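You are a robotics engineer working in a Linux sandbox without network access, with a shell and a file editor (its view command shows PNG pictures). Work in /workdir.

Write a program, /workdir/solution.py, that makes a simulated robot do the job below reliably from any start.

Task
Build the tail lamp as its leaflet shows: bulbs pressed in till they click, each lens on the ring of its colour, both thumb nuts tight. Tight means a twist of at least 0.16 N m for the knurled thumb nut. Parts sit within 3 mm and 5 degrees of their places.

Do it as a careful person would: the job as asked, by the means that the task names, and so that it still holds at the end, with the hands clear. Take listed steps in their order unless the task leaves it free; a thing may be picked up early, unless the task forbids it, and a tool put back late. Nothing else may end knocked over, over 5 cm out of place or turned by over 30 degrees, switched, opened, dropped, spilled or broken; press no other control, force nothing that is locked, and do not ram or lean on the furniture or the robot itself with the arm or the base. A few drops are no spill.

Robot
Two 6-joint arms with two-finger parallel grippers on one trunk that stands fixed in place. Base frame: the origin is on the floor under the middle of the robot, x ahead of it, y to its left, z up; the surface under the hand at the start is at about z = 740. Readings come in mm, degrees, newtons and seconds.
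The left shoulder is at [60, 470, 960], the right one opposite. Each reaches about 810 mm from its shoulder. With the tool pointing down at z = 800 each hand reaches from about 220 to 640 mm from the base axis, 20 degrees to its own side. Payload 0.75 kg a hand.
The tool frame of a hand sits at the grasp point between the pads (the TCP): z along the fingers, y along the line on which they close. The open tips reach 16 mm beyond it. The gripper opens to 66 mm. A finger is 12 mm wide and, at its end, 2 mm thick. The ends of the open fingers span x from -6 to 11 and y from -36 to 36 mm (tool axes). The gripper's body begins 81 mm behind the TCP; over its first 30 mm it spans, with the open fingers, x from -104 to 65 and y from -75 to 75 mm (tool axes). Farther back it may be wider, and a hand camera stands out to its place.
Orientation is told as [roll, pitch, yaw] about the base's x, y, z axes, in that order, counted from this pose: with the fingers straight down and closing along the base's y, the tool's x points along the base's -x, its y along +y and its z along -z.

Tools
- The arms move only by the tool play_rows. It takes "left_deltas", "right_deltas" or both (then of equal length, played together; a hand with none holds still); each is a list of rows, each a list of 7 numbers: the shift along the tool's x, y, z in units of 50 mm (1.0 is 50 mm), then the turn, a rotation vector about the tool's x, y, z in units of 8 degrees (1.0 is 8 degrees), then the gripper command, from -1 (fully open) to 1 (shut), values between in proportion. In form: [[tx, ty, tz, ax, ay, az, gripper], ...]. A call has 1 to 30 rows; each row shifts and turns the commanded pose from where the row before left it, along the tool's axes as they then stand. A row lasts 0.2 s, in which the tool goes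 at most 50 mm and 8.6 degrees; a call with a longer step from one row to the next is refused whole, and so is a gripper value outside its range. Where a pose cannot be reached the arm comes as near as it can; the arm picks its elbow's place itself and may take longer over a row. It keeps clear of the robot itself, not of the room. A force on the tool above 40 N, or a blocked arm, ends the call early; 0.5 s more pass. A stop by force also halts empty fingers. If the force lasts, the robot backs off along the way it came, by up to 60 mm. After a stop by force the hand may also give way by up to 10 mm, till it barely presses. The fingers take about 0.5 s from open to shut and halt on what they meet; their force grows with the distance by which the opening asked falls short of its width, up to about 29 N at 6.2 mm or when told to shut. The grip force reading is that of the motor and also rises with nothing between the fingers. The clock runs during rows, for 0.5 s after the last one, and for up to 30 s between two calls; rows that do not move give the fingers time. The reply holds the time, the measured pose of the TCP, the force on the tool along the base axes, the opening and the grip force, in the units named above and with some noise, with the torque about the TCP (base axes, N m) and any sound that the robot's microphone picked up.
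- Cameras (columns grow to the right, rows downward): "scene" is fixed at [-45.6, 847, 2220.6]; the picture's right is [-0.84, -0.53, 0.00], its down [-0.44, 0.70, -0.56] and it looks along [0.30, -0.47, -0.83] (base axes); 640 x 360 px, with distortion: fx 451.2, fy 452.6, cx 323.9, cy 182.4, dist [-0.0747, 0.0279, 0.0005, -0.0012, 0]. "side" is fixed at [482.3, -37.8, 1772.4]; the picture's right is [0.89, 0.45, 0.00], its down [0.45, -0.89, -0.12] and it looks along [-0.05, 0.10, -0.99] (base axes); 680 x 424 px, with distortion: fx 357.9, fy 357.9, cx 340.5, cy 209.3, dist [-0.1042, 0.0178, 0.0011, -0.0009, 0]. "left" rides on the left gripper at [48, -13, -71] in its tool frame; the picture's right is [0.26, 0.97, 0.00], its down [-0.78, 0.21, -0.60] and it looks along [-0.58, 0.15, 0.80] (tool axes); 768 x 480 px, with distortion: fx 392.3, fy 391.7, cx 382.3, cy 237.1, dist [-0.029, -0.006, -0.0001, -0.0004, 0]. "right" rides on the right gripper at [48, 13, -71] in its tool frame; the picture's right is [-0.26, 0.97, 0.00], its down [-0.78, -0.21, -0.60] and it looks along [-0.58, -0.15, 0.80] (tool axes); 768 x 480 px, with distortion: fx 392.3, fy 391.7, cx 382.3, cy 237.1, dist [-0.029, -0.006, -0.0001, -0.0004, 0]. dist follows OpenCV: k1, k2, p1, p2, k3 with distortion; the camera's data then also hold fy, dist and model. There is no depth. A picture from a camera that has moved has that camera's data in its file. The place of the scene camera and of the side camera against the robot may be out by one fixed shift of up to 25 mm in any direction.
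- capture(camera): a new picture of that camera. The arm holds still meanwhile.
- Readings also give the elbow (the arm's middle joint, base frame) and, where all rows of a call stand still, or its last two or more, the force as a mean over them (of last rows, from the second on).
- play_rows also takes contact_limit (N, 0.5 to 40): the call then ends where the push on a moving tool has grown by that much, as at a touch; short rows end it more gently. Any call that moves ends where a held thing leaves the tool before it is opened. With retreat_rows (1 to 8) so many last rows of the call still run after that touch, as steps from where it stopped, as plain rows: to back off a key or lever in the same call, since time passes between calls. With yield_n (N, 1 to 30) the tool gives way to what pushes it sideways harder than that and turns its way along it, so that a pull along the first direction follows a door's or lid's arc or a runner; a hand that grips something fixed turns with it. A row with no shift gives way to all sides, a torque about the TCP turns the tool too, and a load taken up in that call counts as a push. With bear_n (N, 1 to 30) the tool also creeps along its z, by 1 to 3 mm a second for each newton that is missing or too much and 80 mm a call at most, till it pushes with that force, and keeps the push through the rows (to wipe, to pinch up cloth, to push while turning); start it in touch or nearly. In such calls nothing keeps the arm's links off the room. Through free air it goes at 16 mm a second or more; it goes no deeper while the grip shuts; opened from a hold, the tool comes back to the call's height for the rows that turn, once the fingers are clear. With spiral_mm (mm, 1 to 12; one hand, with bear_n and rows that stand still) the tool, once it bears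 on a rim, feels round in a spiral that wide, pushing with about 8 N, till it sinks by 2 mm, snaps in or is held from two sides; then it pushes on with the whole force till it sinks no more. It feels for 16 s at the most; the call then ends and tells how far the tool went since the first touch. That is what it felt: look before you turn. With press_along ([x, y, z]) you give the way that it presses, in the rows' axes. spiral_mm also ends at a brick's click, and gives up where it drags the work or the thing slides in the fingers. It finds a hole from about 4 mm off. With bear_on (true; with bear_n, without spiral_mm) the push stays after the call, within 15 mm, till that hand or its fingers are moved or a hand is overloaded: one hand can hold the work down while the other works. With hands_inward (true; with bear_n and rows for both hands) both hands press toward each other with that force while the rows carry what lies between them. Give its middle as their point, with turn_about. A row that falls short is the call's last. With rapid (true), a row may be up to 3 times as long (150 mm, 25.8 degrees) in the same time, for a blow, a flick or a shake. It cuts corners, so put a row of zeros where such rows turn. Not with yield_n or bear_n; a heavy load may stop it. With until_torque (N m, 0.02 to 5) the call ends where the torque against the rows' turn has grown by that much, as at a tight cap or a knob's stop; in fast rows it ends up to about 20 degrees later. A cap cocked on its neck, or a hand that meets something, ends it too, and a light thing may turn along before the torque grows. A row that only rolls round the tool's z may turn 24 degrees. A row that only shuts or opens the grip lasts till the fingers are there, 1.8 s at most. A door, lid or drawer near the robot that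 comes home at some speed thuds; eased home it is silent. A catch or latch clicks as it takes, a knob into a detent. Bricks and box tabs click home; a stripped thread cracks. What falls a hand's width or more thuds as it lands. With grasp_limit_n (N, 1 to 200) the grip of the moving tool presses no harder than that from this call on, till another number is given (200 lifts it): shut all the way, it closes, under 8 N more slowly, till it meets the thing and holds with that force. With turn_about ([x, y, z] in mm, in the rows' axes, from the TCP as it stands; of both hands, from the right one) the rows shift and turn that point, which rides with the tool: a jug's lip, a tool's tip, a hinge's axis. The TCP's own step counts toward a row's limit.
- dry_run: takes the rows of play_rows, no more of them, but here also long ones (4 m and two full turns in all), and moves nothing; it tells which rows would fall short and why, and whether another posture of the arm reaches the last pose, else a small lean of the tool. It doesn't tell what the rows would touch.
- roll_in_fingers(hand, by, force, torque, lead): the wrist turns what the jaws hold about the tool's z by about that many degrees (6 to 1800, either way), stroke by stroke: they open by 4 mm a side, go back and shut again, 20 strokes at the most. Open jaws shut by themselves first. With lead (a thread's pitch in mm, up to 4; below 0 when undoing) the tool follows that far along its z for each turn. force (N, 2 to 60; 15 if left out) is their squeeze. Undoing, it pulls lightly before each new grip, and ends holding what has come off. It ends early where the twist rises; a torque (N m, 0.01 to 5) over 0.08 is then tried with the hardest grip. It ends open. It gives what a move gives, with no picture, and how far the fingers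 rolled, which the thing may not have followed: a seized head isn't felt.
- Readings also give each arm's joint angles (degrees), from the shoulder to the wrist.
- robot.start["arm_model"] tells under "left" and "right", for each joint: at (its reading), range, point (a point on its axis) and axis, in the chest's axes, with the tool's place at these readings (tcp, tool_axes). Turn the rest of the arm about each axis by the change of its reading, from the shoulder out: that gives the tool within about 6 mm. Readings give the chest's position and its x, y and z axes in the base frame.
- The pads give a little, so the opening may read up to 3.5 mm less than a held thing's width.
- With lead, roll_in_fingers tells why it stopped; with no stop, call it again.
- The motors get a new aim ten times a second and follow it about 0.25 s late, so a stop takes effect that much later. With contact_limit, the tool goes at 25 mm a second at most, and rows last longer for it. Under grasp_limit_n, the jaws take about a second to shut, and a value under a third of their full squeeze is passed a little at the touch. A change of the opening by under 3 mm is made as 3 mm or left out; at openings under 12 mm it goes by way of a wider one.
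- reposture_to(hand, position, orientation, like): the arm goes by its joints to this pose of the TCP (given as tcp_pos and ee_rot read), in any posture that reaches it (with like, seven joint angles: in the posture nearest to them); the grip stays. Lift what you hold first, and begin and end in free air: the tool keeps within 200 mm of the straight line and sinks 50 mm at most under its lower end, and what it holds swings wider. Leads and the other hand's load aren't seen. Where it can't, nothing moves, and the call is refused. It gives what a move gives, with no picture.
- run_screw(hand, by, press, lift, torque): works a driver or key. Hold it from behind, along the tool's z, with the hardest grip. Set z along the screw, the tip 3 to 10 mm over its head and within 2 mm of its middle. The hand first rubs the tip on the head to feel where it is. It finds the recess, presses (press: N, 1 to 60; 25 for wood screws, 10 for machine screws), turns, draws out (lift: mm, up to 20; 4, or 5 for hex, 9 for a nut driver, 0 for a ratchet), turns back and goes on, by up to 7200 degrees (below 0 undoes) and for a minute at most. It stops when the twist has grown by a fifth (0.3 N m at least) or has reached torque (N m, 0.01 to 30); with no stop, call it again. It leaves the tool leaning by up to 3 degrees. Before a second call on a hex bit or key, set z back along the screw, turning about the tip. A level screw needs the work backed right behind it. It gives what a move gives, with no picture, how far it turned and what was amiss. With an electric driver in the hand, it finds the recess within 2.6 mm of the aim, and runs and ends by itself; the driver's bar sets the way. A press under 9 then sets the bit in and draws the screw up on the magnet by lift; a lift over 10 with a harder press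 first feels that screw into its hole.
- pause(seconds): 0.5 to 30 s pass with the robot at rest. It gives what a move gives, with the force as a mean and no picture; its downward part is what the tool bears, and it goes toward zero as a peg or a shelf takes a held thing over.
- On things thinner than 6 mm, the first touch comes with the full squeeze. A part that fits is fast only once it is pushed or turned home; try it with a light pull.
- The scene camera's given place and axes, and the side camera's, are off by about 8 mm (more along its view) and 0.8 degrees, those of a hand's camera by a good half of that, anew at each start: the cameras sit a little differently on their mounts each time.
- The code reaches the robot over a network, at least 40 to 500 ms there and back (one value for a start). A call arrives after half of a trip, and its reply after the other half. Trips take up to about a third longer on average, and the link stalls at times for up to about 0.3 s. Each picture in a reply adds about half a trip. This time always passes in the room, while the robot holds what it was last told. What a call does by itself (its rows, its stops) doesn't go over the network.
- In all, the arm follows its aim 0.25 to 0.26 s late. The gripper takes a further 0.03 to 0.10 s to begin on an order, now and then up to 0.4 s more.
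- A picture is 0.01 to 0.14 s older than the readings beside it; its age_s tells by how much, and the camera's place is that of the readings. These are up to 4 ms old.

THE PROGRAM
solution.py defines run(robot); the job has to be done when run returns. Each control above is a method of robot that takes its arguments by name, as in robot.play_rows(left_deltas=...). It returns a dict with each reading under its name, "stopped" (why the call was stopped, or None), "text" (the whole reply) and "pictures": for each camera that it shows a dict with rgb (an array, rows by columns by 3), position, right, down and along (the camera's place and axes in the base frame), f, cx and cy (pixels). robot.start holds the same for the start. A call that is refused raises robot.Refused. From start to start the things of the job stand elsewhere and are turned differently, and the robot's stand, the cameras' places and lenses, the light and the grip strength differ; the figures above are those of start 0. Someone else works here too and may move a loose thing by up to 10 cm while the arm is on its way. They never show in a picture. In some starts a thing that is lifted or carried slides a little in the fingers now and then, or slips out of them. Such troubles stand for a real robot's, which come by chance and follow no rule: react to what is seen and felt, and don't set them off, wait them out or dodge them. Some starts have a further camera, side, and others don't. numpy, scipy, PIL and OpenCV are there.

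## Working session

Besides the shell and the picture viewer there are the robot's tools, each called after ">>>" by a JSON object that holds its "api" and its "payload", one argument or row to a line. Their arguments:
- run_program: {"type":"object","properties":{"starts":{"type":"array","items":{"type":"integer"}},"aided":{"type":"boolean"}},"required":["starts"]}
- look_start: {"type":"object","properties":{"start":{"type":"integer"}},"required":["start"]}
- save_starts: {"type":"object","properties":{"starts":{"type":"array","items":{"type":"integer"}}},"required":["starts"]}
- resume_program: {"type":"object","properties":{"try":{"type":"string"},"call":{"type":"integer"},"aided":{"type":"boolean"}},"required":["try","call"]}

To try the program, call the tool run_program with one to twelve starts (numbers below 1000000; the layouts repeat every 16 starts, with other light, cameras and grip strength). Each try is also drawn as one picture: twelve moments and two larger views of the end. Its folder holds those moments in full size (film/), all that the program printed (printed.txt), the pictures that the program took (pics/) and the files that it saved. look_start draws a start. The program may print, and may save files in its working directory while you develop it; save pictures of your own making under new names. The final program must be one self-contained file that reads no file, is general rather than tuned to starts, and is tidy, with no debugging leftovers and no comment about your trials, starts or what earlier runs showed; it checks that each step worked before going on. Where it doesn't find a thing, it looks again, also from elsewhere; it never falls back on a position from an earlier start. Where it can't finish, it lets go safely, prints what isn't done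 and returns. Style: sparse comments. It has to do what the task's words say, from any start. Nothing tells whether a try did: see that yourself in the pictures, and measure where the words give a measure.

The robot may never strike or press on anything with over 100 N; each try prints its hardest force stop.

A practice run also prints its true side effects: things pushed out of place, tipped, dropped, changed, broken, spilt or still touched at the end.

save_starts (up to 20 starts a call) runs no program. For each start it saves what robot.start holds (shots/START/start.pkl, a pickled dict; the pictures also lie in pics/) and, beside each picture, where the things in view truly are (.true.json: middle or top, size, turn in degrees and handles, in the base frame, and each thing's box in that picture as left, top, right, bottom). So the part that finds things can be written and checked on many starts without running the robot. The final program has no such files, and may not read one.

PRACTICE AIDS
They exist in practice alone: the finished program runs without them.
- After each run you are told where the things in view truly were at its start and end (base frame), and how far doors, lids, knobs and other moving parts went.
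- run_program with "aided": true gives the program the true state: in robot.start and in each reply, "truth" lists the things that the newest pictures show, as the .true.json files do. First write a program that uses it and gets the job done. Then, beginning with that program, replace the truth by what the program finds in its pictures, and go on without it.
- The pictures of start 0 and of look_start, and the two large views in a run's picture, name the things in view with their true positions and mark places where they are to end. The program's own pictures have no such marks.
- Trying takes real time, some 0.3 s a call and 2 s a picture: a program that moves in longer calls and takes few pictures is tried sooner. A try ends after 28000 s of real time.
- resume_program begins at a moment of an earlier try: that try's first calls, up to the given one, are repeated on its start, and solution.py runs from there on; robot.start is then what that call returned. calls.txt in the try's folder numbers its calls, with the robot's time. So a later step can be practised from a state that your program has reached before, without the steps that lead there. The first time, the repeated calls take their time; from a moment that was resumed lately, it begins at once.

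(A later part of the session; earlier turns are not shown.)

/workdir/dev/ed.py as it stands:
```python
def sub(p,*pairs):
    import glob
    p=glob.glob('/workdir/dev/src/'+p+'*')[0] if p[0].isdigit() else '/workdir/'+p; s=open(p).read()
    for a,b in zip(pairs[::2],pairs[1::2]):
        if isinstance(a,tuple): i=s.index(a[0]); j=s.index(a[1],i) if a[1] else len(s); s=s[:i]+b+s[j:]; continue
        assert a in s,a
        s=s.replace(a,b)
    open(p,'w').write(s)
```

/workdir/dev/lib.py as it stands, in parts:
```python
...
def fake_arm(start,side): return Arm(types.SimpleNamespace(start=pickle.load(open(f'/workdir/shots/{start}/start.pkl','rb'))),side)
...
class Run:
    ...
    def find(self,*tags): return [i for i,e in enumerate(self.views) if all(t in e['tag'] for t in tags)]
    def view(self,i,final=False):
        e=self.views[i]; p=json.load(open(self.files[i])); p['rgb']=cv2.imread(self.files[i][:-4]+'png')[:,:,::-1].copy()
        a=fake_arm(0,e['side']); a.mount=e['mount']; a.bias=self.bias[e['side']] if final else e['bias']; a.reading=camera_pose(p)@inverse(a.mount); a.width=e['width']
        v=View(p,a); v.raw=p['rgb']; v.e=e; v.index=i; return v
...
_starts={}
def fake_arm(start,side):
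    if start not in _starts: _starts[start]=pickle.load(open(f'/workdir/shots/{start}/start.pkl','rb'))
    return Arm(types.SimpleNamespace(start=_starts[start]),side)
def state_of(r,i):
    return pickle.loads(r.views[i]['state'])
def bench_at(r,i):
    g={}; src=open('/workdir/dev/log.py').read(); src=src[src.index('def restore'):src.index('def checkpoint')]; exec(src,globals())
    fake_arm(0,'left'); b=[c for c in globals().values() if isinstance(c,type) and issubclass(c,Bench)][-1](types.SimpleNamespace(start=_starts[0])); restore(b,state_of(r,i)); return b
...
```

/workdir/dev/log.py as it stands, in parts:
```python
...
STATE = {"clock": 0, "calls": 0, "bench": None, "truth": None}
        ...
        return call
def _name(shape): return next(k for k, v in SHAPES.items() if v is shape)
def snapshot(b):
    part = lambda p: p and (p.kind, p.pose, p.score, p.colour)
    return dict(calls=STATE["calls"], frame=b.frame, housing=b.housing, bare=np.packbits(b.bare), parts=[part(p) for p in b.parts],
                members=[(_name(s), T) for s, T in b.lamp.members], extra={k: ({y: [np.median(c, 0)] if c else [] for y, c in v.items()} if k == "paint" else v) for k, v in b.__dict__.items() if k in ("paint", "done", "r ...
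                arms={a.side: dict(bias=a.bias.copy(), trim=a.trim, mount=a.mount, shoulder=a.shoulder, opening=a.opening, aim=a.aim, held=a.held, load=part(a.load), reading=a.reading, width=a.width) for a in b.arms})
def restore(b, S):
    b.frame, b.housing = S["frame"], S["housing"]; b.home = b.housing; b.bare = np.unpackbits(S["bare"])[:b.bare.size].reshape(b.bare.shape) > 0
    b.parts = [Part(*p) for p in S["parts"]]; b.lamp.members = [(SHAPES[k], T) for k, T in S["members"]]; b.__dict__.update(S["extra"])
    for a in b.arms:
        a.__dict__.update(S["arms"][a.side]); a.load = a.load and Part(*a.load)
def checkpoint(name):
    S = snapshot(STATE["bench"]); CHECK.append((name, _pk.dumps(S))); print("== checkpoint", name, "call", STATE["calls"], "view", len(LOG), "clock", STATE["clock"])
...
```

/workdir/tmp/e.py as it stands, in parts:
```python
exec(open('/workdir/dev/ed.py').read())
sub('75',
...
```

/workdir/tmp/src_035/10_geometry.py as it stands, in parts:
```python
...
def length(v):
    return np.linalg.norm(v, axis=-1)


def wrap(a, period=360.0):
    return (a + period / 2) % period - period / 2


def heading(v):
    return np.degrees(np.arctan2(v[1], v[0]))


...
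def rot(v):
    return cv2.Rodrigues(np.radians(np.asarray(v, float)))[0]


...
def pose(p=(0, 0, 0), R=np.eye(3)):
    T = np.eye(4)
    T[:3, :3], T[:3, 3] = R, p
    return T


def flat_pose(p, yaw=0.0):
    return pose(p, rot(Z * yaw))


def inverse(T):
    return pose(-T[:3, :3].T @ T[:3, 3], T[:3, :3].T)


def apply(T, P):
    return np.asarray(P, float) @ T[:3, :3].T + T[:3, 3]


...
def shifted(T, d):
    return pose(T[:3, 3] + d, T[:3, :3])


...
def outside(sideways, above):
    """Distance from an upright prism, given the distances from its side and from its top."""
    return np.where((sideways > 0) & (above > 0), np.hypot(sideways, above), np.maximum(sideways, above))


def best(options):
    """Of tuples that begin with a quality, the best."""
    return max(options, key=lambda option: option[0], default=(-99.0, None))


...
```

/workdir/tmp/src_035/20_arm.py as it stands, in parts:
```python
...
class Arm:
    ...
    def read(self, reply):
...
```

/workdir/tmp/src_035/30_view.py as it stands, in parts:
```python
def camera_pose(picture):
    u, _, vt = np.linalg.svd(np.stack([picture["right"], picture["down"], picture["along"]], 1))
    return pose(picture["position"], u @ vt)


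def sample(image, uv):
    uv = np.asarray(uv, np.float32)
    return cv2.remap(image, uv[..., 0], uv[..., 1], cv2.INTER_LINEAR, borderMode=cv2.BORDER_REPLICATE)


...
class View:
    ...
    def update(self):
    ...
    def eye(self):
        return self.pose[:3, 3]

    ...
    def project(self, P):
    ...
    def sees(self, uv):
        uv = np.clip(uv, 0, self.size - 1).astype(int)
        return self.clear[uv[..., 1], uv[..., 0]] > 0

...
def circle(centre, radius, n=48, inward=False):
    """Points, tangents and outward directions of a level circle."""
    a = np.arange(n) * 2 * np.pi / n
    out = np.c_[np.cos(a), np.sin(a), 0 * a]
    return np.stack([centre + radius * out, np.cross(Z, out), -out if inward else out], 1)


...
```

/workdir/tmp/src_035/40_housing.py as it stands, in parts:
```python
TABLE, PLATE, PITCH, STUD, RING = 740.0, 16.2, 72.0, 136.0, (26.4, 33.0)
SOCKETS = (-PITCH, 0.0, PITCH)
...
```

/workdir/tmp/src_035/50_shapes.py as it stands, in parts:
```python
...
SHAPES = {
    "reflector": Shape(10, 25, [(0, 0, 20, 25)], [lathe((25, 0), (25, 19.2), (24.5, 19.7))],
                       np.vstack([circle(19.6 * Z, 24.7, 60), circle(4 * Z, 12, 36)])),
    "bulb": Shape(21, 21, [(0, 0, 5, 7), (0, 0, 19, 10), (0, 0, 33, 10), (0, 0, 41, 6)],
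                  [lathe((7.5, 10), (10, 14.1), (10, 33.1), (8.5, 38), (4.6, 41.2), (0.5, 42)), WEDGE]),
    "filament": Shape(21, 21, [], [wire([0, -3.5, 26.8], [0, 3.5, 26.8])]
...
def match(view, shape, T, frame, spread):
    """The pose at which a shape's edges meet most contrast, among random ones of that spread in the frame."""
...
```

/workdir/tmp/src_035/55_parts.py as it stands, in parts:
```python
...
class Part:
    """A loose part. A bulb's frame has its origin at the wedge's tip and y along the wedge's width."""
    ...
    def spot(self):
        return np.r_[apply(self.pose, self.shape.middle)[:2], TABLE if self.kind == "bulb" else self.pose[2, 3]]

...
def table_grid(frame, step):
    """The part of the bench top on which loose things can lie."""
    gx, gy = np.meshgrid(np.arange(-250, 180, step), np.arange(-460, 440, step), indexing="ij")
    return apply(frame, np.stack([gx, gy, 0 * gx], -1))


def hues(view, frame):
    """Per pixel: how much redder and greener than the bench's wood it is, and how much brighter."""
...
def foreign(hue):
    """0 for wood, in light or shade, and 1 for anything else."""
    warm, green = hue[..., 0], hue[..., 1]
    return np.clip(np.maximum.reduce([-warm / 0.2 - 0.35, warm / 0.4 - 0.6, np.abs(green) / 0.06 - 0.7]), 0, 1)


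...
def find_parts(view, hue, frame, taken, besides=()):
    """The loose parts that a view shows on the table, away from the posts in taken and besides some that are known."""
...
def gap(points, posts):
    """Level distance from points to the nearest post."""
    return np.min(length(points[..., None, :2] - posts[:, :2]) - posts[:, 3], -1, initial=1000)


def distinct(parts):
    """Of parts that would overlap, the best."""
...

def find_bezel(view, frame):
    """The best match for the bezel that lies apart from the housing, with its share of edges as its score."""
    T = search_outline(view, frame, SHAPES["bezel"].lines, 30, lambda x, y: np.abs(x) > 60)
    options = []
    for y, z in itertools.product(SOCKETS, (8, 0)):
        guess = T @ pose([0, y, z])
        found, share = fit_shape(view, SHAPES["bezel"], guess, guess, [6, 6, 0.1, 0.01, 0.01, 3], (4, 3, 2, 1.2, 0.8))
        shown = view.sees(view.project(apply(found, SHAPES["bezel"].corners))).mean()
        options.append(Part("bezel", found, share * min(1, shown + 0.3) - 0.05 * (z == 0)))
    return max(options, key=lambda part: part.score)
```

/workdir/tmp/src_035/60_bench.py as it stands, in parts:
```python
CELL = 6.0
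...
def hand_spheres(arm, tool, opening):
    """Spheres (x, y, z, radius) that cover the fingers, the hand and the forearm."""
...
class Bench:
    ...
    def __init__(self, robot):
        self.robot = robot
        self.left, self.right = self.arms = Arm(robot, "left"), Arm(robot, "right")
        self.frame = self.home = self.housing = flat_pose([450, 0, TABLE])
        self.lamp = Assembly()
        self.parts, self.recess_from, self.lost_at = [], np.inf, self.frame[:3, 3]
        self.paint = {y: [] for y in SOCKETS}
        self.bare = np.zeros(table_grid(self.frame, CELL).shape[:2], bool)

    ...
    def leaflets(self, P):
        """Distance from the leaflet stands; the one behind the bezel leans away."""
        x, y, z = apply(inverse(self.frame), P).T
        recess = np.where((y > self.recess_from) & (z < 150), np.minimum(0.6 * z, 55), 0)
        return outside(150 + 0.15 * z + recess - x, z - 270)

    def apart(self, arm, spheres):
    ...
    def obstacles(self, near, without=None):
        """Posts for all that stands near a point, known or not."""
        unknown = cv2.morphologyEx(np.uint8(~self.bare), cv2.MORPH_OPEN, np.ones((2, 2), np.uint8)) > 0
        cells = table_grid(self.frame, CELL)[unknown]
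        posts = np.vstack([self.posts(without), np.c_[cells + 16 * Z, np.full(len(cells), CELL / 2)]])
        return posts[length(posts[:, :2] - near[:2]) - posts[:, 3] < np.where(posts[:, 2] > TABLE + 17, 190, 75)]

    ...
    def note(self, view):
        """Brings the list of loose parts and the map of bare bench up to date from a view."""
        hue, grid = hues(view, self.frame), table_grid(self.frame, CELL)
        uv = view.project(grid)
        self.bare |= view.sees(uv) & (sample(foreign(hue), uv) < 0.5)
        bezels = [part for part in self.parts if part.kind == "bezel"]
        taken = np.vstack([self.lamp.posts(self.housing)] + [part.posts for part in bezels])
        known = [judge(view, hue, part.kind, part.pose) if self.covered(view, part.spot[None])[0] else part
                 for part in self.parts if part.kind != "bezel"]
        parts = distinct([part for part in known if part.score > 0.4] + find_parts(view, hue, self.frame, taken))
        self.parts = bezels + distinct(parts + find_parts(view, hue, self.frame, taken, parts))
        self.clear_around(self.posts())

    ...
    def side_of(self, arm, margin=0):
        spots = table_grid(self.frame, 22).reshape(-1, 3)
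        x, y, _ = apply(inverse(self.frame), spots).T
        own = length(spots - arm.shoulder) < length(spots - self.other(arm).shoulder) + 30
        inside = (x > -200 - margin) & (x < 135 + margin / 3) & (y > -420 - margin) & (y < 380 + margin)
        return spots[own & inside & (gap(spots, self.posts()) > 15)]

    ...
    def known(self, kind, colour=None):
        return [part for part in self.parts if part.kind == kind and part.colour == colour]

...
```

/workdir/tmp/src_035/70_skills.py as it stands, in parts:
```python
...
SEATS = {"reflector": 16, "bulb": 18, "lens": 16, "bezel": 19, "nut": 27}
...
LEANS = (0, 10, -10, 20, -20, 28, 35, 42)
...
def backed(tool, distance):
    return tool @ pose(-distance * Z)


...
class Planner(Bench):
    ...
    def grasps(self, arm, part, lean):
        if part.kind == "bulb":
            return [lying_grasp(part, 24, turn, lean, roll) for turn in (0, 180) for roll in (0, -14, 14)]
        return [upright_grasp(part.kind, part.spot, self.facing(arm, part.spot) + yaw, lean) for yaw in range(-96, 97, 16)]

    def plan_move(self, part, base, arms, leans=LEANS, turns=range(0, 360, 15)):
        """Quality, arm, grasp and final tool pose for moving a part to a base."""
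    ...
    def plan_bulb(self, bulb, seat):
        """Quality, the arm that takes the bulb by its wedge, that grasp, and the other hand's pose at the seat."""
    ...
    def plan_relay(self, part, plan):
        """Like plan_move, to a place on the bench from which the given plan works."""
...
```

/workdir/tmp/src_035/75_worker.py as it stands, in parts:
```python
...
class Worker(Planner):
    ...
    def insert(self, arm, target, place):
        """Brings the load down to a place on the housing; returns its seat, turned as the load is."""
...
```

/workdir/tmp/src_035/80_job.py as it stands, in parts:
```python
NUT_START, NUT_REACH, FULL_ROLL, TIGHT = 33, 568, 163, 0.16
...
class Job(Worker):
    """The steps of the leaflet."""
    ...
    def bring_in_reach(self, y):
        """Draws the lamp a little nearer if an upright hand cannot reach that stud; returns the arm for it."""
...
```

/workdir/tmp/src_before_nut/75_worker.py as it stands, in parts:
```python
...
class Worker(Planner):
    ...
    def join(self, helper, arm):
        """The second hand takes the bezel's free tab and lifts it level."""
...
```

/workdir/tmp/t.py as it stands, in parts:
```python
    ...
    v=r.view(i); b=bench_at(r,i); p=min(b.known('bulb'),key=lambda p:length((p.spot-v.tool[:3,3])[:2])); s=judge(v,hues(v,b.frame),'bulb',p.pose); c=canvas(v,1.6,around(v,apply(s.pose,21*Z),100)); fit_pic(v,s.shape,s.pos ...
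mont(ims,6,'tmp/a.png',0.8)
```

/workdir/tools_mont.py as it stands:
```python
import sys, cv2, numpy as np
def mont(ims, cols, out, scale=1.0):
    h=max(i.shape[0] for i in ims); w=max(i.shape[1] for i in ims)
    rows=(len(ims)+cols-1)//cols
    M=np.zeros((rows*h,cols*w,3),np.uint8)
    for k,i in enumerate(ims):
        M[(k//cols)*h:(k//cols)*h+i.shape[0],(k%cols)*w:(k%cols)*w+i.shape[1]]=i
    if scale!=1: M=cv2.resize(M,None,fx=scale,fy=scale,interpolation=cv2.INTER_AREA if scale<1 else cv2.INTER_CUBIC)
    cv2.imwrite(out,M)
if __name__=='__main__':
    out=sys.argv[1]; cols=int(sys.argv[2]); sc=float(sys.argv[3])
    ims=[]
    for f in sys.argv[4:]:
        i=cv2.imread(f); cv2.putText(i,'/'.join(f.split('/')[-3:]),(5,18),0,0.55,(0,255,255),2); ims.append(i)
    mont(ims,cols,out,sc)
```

View /workdir/runs/035_start94/film.png

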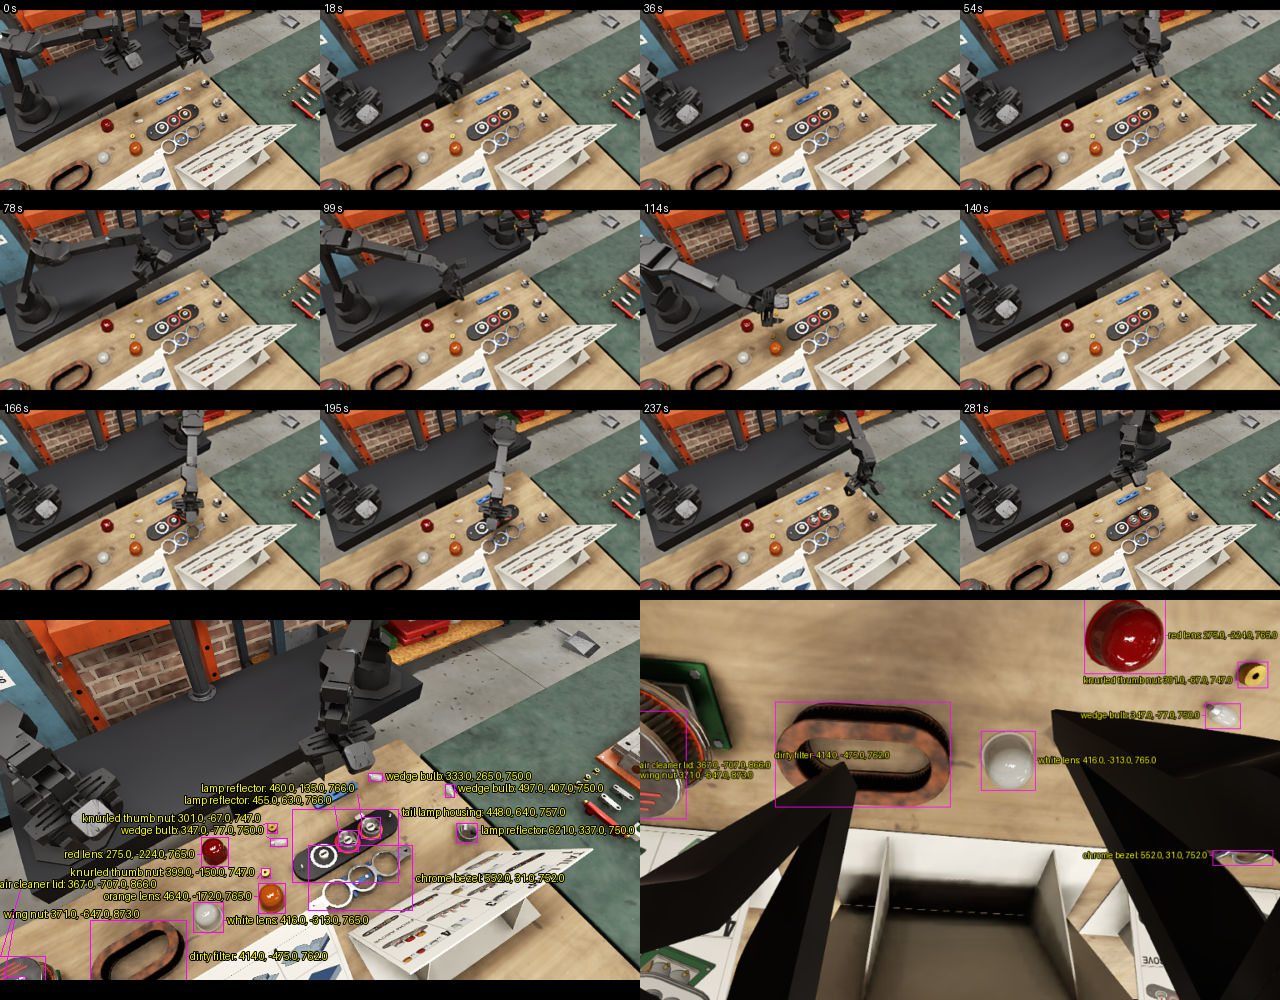

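```bash
cd /workdir && cat > tmp/q.py <<'E'
exec(open('/workdir/dev/lib.py').read())
r=Run('035_start94'); b=bench_at(r,57)
p=b.known('reflector')[0]; print(p.spot, apply(inverse(b.frame),p.spot), b.recess_from, b.left.shoulder, b.frame[:3,3], b.left.bias)
arm=b.left
for lean in LEANS+(50,58):
    out=[]
    posts=b.obstacles(p.spot,p)
    for tool in b.grasps(arm,p,lean)[3:10]:
        tools=[backed(tool,d) for d in (0,20,45,100)]
        ease=min(arm.ease(t) for t in tools)
        sp=[hand_spheres(arm,t,64) for t in tools]
        leaf=min(np.min(b.leaflets(s[:,:3])-s[:,3]) for s in sp)
        room=min(b.room(arm,t,64,posts) for t in tools)
        out.append(f"{ease:4.0f}/{leaf:4.0f}/{room:4.0f}")
    print(lean,' | '.join(out))
# leaflet places in housing frame
import glob
for f in sorted(glob.glob('shots/*/start.pkl'),key=lambda f:int(f.split('/')[1]))[:20]:
    d=f.rsplit('/',1)[0]; T={}
    for j in glob.glob(d+'/pics/*.true.json'):
        J=json.load(open(j)); J=J if isinstance(J,list) else J.get('things',J)
        for t in J: T[t['name']]=t
    h=[t for n,t in T.items() if 'housing' in n and 'lamp' in n]
    if not h: continue
    h=h[0]; H=flat_pose([*h['centre'][:2],740],h['yaw']+90)@flat_pose([5,0,0])
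    print(d,[(n[:8],apply(inverse(H),t['centre']).round(),np.round(t['size']),round(wrap(t['yaw']-h['yaw'],180))) for n,t in T.items() if 'leaflet' in n])
E
python tmp/q.py 2>&1 | sed 's/array//g' | cut -c1-260
```

```text
[612.29 346.56 740.  ] [149.6  283.74   0.  ] -241.36375961421 [ 60. 470. 960.] [453.32  67.96 740.  ] [ -0.07  -0.33   0.23  -0.38   0.06  -1.87   1.52   1.09  -2.67   0.51  -0.16  -0.11 -13.06 -11.04   1.41   0.26   0.2    1.81]
0    5/ -60/ -60 |    5/ -75/ -75 |    5/ -85/ -85 |    5/ -87/ -87 |    5/ -86/ -86 |    5/ -87/ -87 |    5/ -79/ -79
10   11/ -49/ -49 |   13/ -60/ -60 |   13/ -66/ -66 |   14/ -66/ -66 |   14/ -65/ -65 |   13/ -66/ -66 |   11/ -62/ -62
-10  -15/ -72/ -72 |  -15/ -89/ -89 |  -15/ -89/ -89 |  -15/ -89/ -89 |  -15/ -89/ -89 |  -15/ -89/ -89 |  -15/ -89/ -89
20   15/ -34/ -34 |   17/ -40/ -40 |   19/ -41/ -41 |   19/ -39/ -39 |   19/ -38/ -38 |   18/ -41/ -41 |   15/ -41/ -41
-20  -15/ -92/ -92 |  -15/-113/-113 |  -15/-113/-113 |  -15/-113/-113 |  -15/-113/-113 |  -15/-113/-113 |  -15/-113/-113
28   16/ -26/ -26 |   19/ -23/ -23 |   10/ -21/ -21 |    5/ -17/ -17 |    8/ -16/ -16 |   17/ -20/ -20 |   17/ -23/ -23
35   17/ -25/ -25 |   14/ -20/ -20 |    1/ -17/ -17 |   -6/ -12/ -12 |   -1/ -10/ -10 |   12/ -15/ -15 |   18/ -19/ -19
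42   16/ -25/ -25 |   13/ -20/ -20 |   -1/ -13/ -13 |  -43/  -5/  -5 |   -3/  -2/  -2 |   10/ -10/ -10 |   17/ -18/ -18
50   15/ -26/ -26 |   17/ -20/ -20 |  -13/ -12/ -12 |  -65/  -4/  -4 |  -20/  -1/  -1 |   14/  -9/  -9 |   16/ -17/ -17
58   13/ -26/ -26 |    4/ -21/ -21 |  -28/ -13/ -13 |  -67/  -4/ -12 |  -34/  -1/ -12 |   -0/ -10/ -12 |   14/ -18/ -18
shots/0 []
shots/1 []
shots/2 [('kit box ', ([ 243., -388.,  133.]), ([420., 193., 265.]), -1)]
shots/3 []
shots/4 []
shots/5 [('tail lam', ([281., 161., 133.]), ([420., 193., 265.]), 7)]
shots/6 []
shots/7 [('kit box ', ([ 229., -264.,  133.]), ([420., 193., 265.]), -2)]
shots/8 [('kit box ', ([ 233., -375.,  133.]), ([420., 193., 265.]), 1)]
shots/9 [('kit box ', ([ 250., -368.,  133.]), ([420., 193., 265.]), 0)]
shots/10 [('tail lam', ([316., 160., 133.]), ([420., 193., 265.]), 8)]
shots/11 [('tail lam', ([288., 120., 133.]), ([420., 193., 265.]), 10), ('kit box ', ([ 247., -374.,  133.]), ([420., 193., 265.]), 1)]
shots/12 []
shots/13 [('tail lam', ([259., 100., 133.]), ([420., 193., 265.]), -1)]
shots/14 []
shots/15 [('kit box ', ([ 248., -379.,  133.]), ([420., 193., 265.]), 0)]
```

```bash
cd /workdir && cat > tmp/q2.py <<'E'
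exec(open('/workdir/dev/lib.py').read())
import re
for d in sorted(glob.glob('/workdir/runs/0[23]*')):
    if not os.path.exists(d+'/out.txt') or 'not where it was' not in open(d+'/out.txt').read(): continue
    try: r=Run(d)
    except Exception as e: continue
    L=open(d+'/out.txt').read().split('\n')
    for k,l in enumerate(L):
        if 'not where it was' in l:
            i=[int(m.group(1)) for m in (re.match(r'  view (\d+)',x) for x in L[:k]) if m][-1]
            nxt=[j for j in range(i+1,len(r.views)) if 'take' in r.views[j]['tag']] or [len(r.views)-1]
            if i+1>=len(r.views): continue
            S0,S1,S2=state_of(r,i),state_of(r,i+1),state_of(r,nxt[0])
            P0,P1,P2=([Part(*p) for p in S['parts']] for S in (S0,S1,S2))
            gone=[p for p in P0 if all(length(p.spot-q.spot)>8 for q in P1)]
            new=[p for p in P2 if all(length(p.spot-q.spot)>8 for q in P1)]
            F=inverse(S0['frame'])
            print(r.name,[(str(p),apply(F,p.spot)[:2].round()) for p in gone],[(str(p),apply(F,p.spot)[:2].round(),p.spot[:2].round(),round(length(p.spot-gone[0].spot)) if gone else 0, round(float(gap(p.spot,np.vstack([q.posts for q in P1]+[SHAPES['plate'].posts(S0['housing'])]))-p.shape.radius))) for p in new])
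E
python tmp/q2.py 2>&1 | sed 's/array//g'; cat > tmp/q3.py <<'E'
exec(open('/workdir/dev/lib.py').read())
ims=[]
for name in ('035_start94','035_start91','035_start80','035_start86','035_start83','035_start82'):
    r=Run(name); S=pickle.loads(r.checks[1][1]); F=S['frame']
    gx,gy=np.meshgrid(np.arange(330,-300,-2.),np.arange(560,-560,-2.),indexing='ij'); G=apply(F,np.stack([gx,gy,0*gx],-1))
    n=np.zeros(gx.shape); w=n.copy()
    for i in range(44):
        if 'survey' not in r.views[i]['tag']: continue
        v=r.view(i,True); uv=v.project(G); s=v.sees(uv)&(length(G-v.eye)<2.5*(v.eye[2]-740)); n+=s; w+=s&(sample(foreign(hues(v,F)),uv)<0.5)
    im=np.stack([(n==0)*120+255*w/np.maximum(n,1)*(n>0),255*w/np.maximum(n,1),255*(w>0)],-1).astype(np.uint8).copy()
    for x in (150,200,250): im[(330-x)//2,::4]=(0,255,0)
    cv2.putText(im,name,(5,20),0,0.6,(0,255,255),2); ims.append(im)
mont(ims,2,'tmp/a.png',1.0)
E
python tmp/q3.py
```

```text
022_start32 [('reflector', ([ 90., 247.]))] []
022_start34 [('bezel', ([118., -13.]))] [('bezel', ([119., -28.]), ([536., -32.]), 15, 8)]
022_start34 [('bezel', ([118., -27.]))] [('bezel', ([120., -27.]), ([537., -32.]), 2, 9)]
029_start50 [('bulb', ([-154.,  -57.]))] [('bulb', ([-153.,  -53.]), ([267., -30.]), 4, 95)]
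029_start50 [('bulb', ([-153.,  -53.]))] [('bulb', ([-153.,  -53.]), ([266., -29.]), 0, 96)]
029_start50 [('bulb', ([-147.,  -54.]))] [('bulb', ([-153.,  -53.]), ([267., -30.]), 6, 95)]
029_start52 [('nut', ([-192.,   38.]))] [('nut', ([-114.,   28.]), ([381., -14.]), 79, 76), ('nut', ([ 63., 187.]), ([552., 150.]), 295, 1)]
029_start59 [('bulb', ([-104.,  -43.]))] []
029_start60 [('bulb', ([-172.,  289.]))] []
029_start60 [('bulb', ([  92., -214.]))] [('bulb', ([ 104., -218.]), ([ 545., -331.]), 12, 47)]
029_start60 [('bulb', ([ 104., -218.]))] [('bulb', ([ 100., -217.]), ([ 540., -330.]), 5, 47)]
029_start60 [('bulb', ([ 100., -217.]))] [('bulb', ([ 105., -215.]), ([ 546., -328.]), 6, 44)]
029_start61 [('reflector', ([ 24., 301.]))] []
029_start62 [('reflector', ([-104.,  304.]))] []
031_start66 [('bulb', ([ 28., 322.]))] []
031_start75 [('reflector', ([ 76., 219.]))] []
033_start59 [('nut', ([-202.,  -71.]))] [('nut', ([-176., -117.]), ([227., -45.]), 52, 127)]
033_start60 [('reflector', ([-66., 323.]))] []
033_start69 [('red lens', ([-137., -293.]))] [('red lens', ([-107., -385.]), ([ 348., -290.]), 97, 122)]
035_start80 [('reflector', ([  3., 235.]))] [('reflector', ([-56., 239.]), ([430., 301.]), 59, 59)]
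035_start83 [('reflector', ([-102.,  214.]))] []
035_start87 [('bulb', ([-15., 196.]))] [('bulb', ([ 31., 265.]), ([410., 293.]), 82, 49)]
035_start94 [('reflector', ([124., 232.]))] [('reflector', ([150., 284.]), ([612., 347.]), 58, 94)]
035_start95 [('bulb', ([-144.,  312.]))] []
```

View /workdir/tmp/a.png

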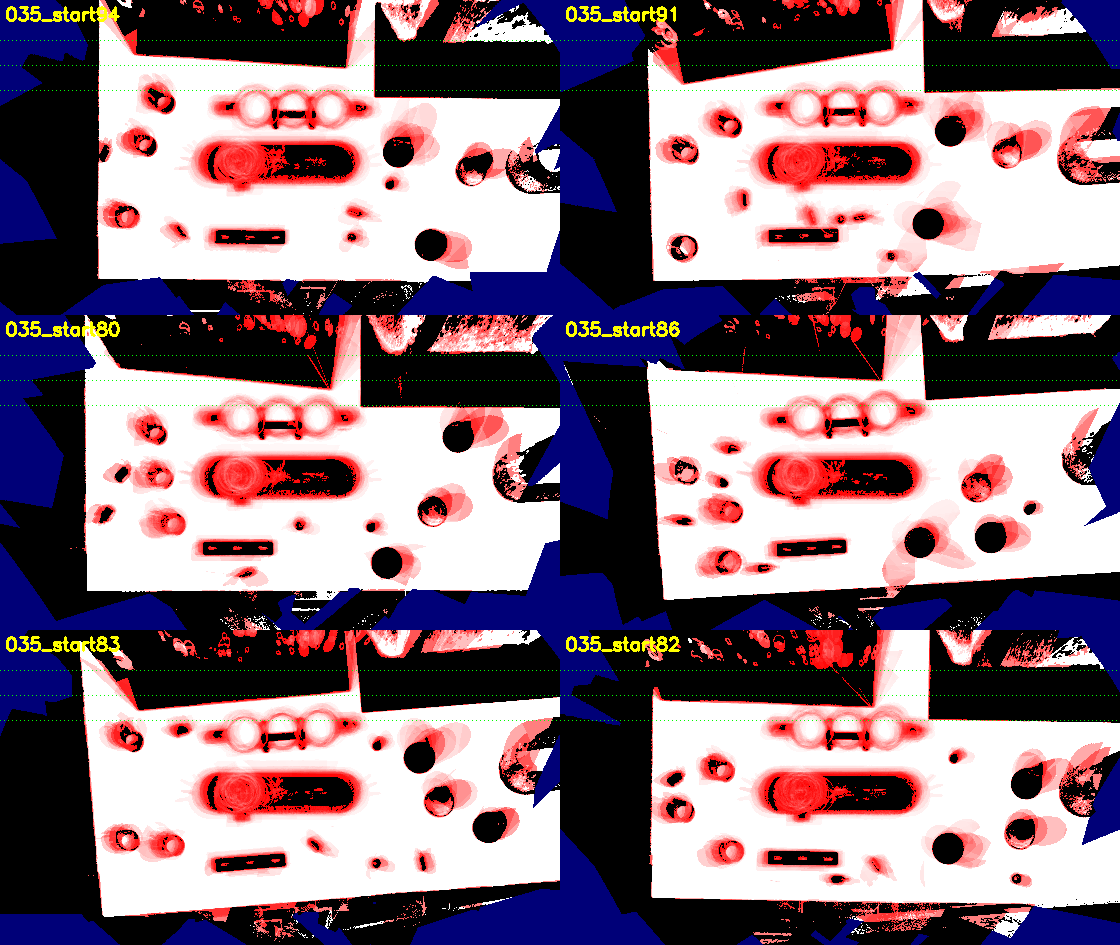

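```bash
cd /workdir && cat > tmp/q4.py <<'E'
exec(open('/workdir/dev/lib.py').read())
ims=[]
for j in sorted(glob.glob('shots/*/pics/*.true.json')):
    J=json.load(open(j)); J=J if isinstance(J,list) else J.get('things',J)
    for t in J:
        if t['name'].startswith('tail lamp leaf') and len(ims)<4:
            p=json.load(open(j.replace('.true',''))); im=cv2.imread(j.replace('.true.json','.png')); C=camera_pose(p); im=cv2.resize(im,None,fx=2,fy=2)
            L=flat_pose([*t['centre'][:2],740],wrap(t['yaw']+90,180))
            K=np.array([[p['f'],0,p['cx']],[0,p.get('fy',p['f']),p['cy']],[0,0,1]])
            def pr(P): return (2*cv2.projectPoints(apply(inverse(C)@L,P),np.zeros(3),np.zeros(3),K,np.array(p['dist']))[0].reshape(-1,2)+.5).round().astype(int)
            for s,col in ((0.4,(0,0,255)),(0.55,(0,255,0)),(0.73,(255,0,0))):
                uv=pr([[-96.5,-210,0],[-96.5,210,0],[-96.5+265*s,210,265],[-96.5+265*s,-210,265]])
                for u in uv: cv2.circle(im,tuple(map(int,u)),4,col,-1)
            c=uv.mean(0).astype(int); im=cv2.copyMakeBorder(im,400,400,400,400,0)[c[1]+150:c[1]+650,c[0]+130:c[0]+670]
            ims.append(im); print(j)
mont(ims,2,'tmp/a.png',0.9)
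E
python tmp/q4.py
```

```text
shots/10/pics/000_left.true.json
shots/10/pics/000_right.true.json
shots/10/pics/000_scene.true.json
shots/10/pics/000_side.true.json
```

View /workdir/tmp/a.png

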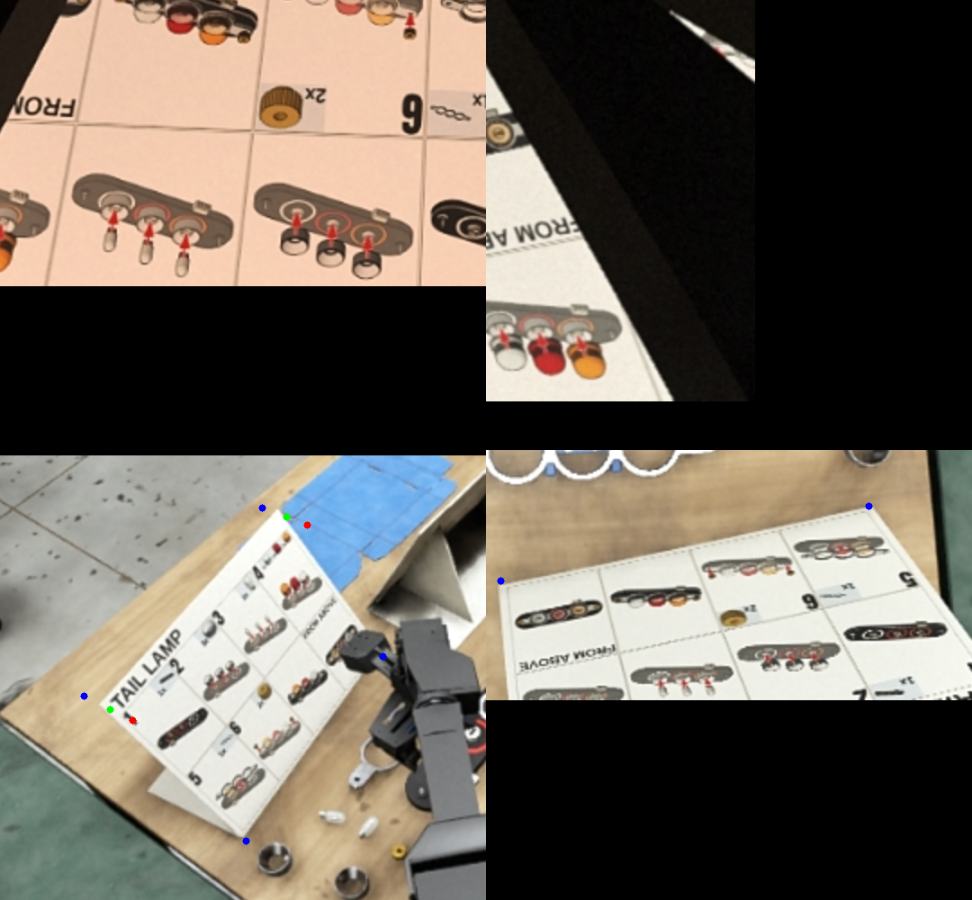

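```bash
cd /workdir && nproc && python - <<'E'
exec(open('dev/ed.py').read())
sub('55','np.arange(-250, 180, step)','np.arange(-250, 246, step)','lambda x, y: np.abs(x) > 60)','lambda x, y: (np.abs(x) > 60) & (x < 160))')
sub('60','''        self.paint = {y: [] for y in SOCKETS}
''','''        self.paint, self.foot = {y: [] for y in SOCKETS}, [0]
''','''        """Distance from the leaflet stands; the one behind the bezel leans away."""
''','''        """Distance from the leaflet stands; the one behind the bezel leans away from its foot."""
''','''        return outside(150 + 0.15 * z + recess - x, z - 270)
''','''        face = np.where(y > self.recess_from + 150, np.polyval(self.foot, y) + 0.55 * z - 8, 0)
        return outside(np.maximum(150 + 0.15 * z + recess, face) - x, z - 270)

    def trace_foot(self):
        """Fits the line along which the bare bench ends at the leaflet behind the bezel."""
        x, y, _ = np.moveaxis(table_grid(pose(), CELL), -1, 0)
        ends = np.max(x * cv2.morphologyEx(np.uint8(self.bare), cv2.MORPH_OPEN, np.ones((3, 3), np.uint8)), 0)
        stretch = (y[0] > self.recess_from + 190) & (y[0] < 270)
        _, slope = best((-np.ptp(np.percentile((ends - slope * y[0])[stretch], [30, 80])), slope) for slope in np.arange(-0.2, 0.21, 0.01))
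        self.foot = [slope, np.median((ends - slope * y[0])[stretch])]
''','''        self.parts = bezels + distinct(parts + find_parts(view, hue, self.frame, taken, parts))
''','''        parts = distinct(parts + find_parts(view, hue, self.frame, taken, parts))
        self.trace_foot()
        self.parts = bezels + [part for part in parts if self.leaflets(part.spot) > -10]
''','(x < 135 + margin / 3)','(x < 135 + margin) & (self.leaflets(spots) > 0)')
E
sed -i 's/"recess_from", "lost_at", "home")/"recess_from", "lost_at", "home", "foot")/; s/b.bare = np.unpackbits(S\["bare"\])\[:b.bare.size\].reshape(b.bare.shape) > 0/b.bare = np.r_[np.unpackbits(S["bare"]), np.zeros(b.bare.size)][:b.bare.size].reshape(b.bare.shape) > 0/' dev/log.py
cat > tmp/q5.py <<'E'
# replay the survey's notes with the present code; saves benches
exec(open('/workdir/dev/lib.py').read())
src=open('/workdir/dev/log.py').read(); STATE={'calls':0}; exec(src[src.index('def _name'):src.index('def restore')])
name=sys.argv[1]; r=Run(name); ids=[i for i in r.find('survey','sweep')]
fb=r.find('find_bezel','survey'); b=bench_at(r,fb[-1]+1); old=b.parts[0]
bz=find_bezel(r.view(fb[-1]),b.frame)
first={}
for i in ids:
    if r.views[i]['side'] not in first: first[r.views[i]['side']]=i; continue
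    b.note(r.view(i))
S=pickle.loads(r.checks[1][1]); P=[Part(*p) for p in S['parts']]
for a in b.arms: a.__dict__.update(S['arms'][a.side])
print(name,len(b.parts),len(P),'bezel',round(bz.score,2),(bz.spot-old.spot).round(1),'foot',np.polyval(b.foot,[0,150,300]).round(),round(b.recess_from))
pickle.dump(snapshot(b),open(f'tmp/bench_{r.start%16}.pkl','wb'))
im=cv2.resize(np.uint8(b.bare[::-1,::-1])*255,None,fx=2,fy=2,interpolation=0); im=np.stack([im]*3,-1)
for y in range(-100,380,12): cv2.circle(im,(int((437-y)/3),int((245-np.polyval(b.foot,y))/3)),1,(0,0,255),-1)
cv2.imwrite(f'tmp/bench_{r.start%16}.png',im)
E
for s in 035_start80 035_start81 035_start82 035_start83 035_start84 033_start69 035_start86 035_start87 033_start72 035_start89 035_start90 035_start91 033_start60 033_start77 035_start94 035_start95; do echo $s; done | OMP_NUM_THREADS=1 xargs -P4 -n1 python tmp/q5.py 2>&1 | tail -20; python -c "
import sys;sys.path.insert(0,'dev');sys.path.insert(0,'.')
import cv2
from tools_mont import mont
mont([cv2.imread(f'tmp/bench_{i}.png') for i in range(16)],4,'tmp/a.png',1.0)"
```

```text
2
035_start80 12 12 bezel 0.91 [0. 0. 0.] foot [190. 205. 220.] -215
035_start82 12 13 bezel 0.96 [0. 0. 0.] foot [176. 181. 185.] -229
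035_start81 12 12 bezel 0.96 [0. 0. 0.] foot [164. 171. 179.] -208
035_start83 12 12 bezel 0.94 [0. 0. 0.] foot [192. 177. 162.] -220
035_start84 12 12 bezel 0.9 [0. 0. 0.] foot [156. 186. 216.] -163
033_start69 12 12 bezel 0.92 [0. 0. 0.] foot [195. 183. 171.] -198
035_start86 12 12 bezel 0.95 [0. 0. 0.] foot [200. 208. 216.] -227
035_start87 12 12 bezel 0.93 [0. 0. 0.] foot [234. 214. 195.] -106
033_start72 12 12 bezel 0.98 [0. 0. 0.] foot [200. 200. 200.] -220
035_start90 13 12 bezel 0.97 [0. 0. 0.] foot [220. 215. 211.] -178
035_start89 13 12 bezel 0.96 [0. 0. 0.] foot [199. 195. 190.] -215
035_start91 12 12 bezel 0.98 [0. 0. 0.] foot [207. 185. 162.] -222
035_start94 12 12 bezel 0.92 [0. 0. 0.] foot [200. 200. 200.] -241
033_start77 12 12 bezel 0.9 [0. 0. 0.] foot [164. 164. 164.] -219
033_start60 12 12 bezel 0.87 [0. 0. 0.] foot [176. 190. 203.] -215
035_start95 12 12 bezel 0.93 [0. 0. 0.] foot [221. 229. 236.] -223
```

View /workdir/tmp/a.png

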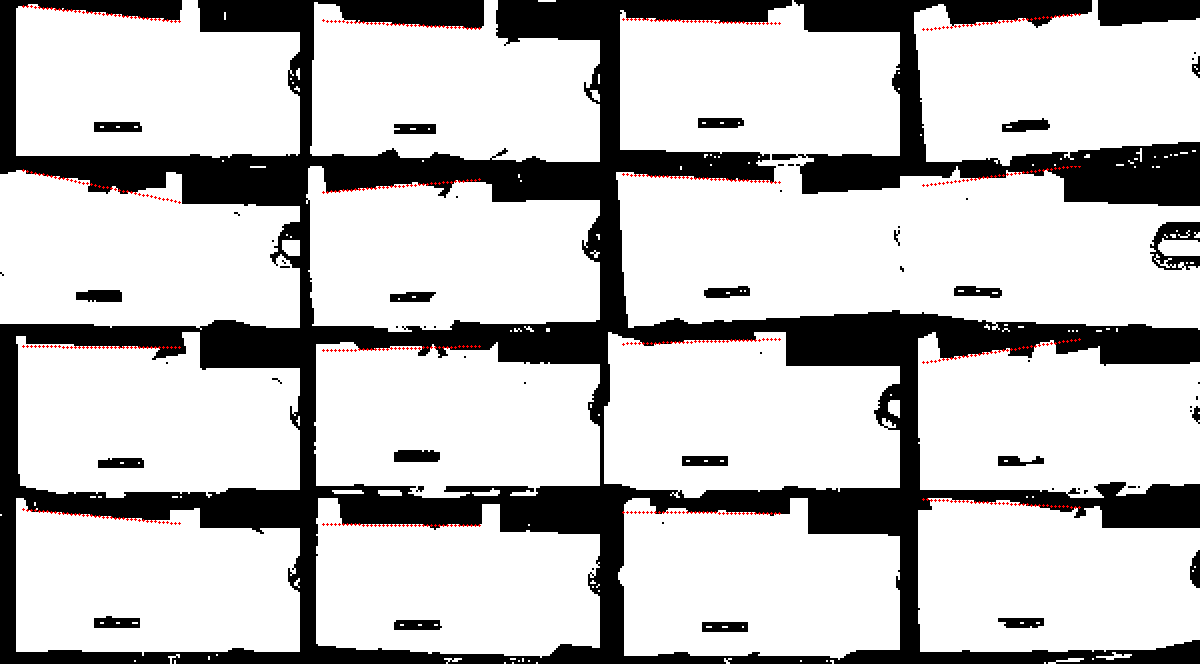

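```bash
cd /workdir && grep -m1 "^\[(" runs/035_start82/out.txt; cat > tmp/q6.py <<'E'
exec(open('/workdir/dev/lib.py').read())
src=open('/workdir/dev/log.py').read(); exec(src[src.index('def restore'):src.index('def checkpoint')]); fake_arm(0,'left')
def load(k):
    b=Job(types.SimpleNamespace(start=_starts[0])); restore(b,pickle.load(open(f'tmp/bench_{k}.pkl','rb'))); return b
E
python - <<'E'
exec(open('tmp/q6.py').read())
for k in (9,10):
    b=load(k); print(k,[(str(p),round(float(p.score),2),apply(inverse(b.frame),p.spot)[:2].round()) for p in b.parts if p.score<0.85])
E
cat > tmp/mc.py <<'E'
exec(open('/workdir/tmp/q6.py').read())
import time
k=int(sys.argv[1]); N=int(sys.argv[2]); CLEAR=float(sys.argv[3]); rng=np.random.default_rng(k); order=['reflector','bulb','lens','bezel','nut']
for n in range(N):
    b=load(k); b.parts=sorted(b.parts,key=lambda p:-p.score)[:12]
    kind=['reflector','bulb','lens','nut'][n%4]; parts=[p for p in b.parts if p.kind==kind]; p=parts[rng.integers(len(parts))]
    for done in order[:order.index(kind)]:
        b.parts=[q for q in b.parts if q.kind!=done]
        b.lamp.members+=[(SHAPES[done],pose([0,y,SEATS[done]])) for y in (SOCKETS if done!='bezel' else [0])]
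    grid=table_grid(b.frame,CELL); bare=cv2.morphologyEx(np.uint8(b.bare),cv2.MORPH_CLOSE,np.ones((2,2),np.uint8)); width=CELL*cv2.distanceTransform(np.pad(bare,1),cv2.DIST_L2,5)[1:-1,1:-1]
    for _ in range(200):
        d=rng.uniform(50,100)*rot(Z*rng.uniform(0,360))[0]; s=p.spot+d
        if min(width.ravel()[length(grid-s).argmin()]-3,gap(s,b.posts(p)))-p.shape.radius>CLEAR: break
    else: continue
    p.pose=shifted(p.pose,d); t=time.time()
    y=rng.choice(SOCKETS) if kind!='nut' else rng.choice([STUD,-STUD]); place=np.array([0,y,SEATS[kind] if kind!='nut' else NUT_START],float)
    if kind=='nut':
        b.slide_lamp=lambda goal:setattr(b,'housing',goal); arm=b.bring_in_reach(y)
    plan={'bulb':lambda q:b.plan_bulb(q,b.housing@pose(place)),'nut':lambda q:b.plan_move(q,apply(b.housing,place),[arm],[0])}.get(kind,lambda q:b.plan_move(q,apply(b.housing,place),b.arms))
    q=plan(p)[0]; rl=b.plan_relay(p,plan)[0] if q<0 else 9
    print(k,n,kind,apply(inverse(b.frame),p.spot)[:2].round(),p.spot[:2].round(),round(heading(p.pose[:3,2])),round(q,1),round(rl,1),round(time.time()-t),'FAIL' if max(q,rl)<-3 else 'weak' if max(q,rl)<0 else 'relay' if q<0 else 'ok',flush=True)
E
time (seq 0 15 | OMP_NUM_THREADS=1 timeout 560 xargs -P2 -I{} python tmp/mc.py {} 20 20 > tmp/mc.txt 2>&1); awk '{print $3,$NF}' tmp/mc.txt | sort | uniq -c; grep "FAIL\|weak" tmp/mc.txt
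```

```text
[('bezel', 0.96), ('bulb', 0.96), ('bulb', 0.95), ('nut', 0.95), ('bulb', 0.94), ('white lens', 0.93), ('reflector', 0.91), ('reflector', 0.88), ('nut', 0.88), ('orange lens', 0.87), ('reflector', 0.86), ('red lens', 0.79), ('bulb', 0.58)] {-72.0: 'white', 0.0: 'red', 72.0: 'orange'}
9 [('reflector', 0.8, array([-54., 255.])), ('bulb', 0.56, array([183., 303.]))]
10 [('red lens', 0.82, array([-120., -122.])), ('nut', 0.81, array([  71., -230.])), ('bulb', 0.75, array([ -36., -193.])), ('bulb', 0.58, array([194., 344.]))]
     53 bulb ok
     26 bulb relay
     71 lens ok
      9 lens relay
     52 nut ok
     28 nut relay
     73 reflector ok
      5 reflector relay
real	1m31.732s
user	2m55.227s
sys	0m0.698s
```

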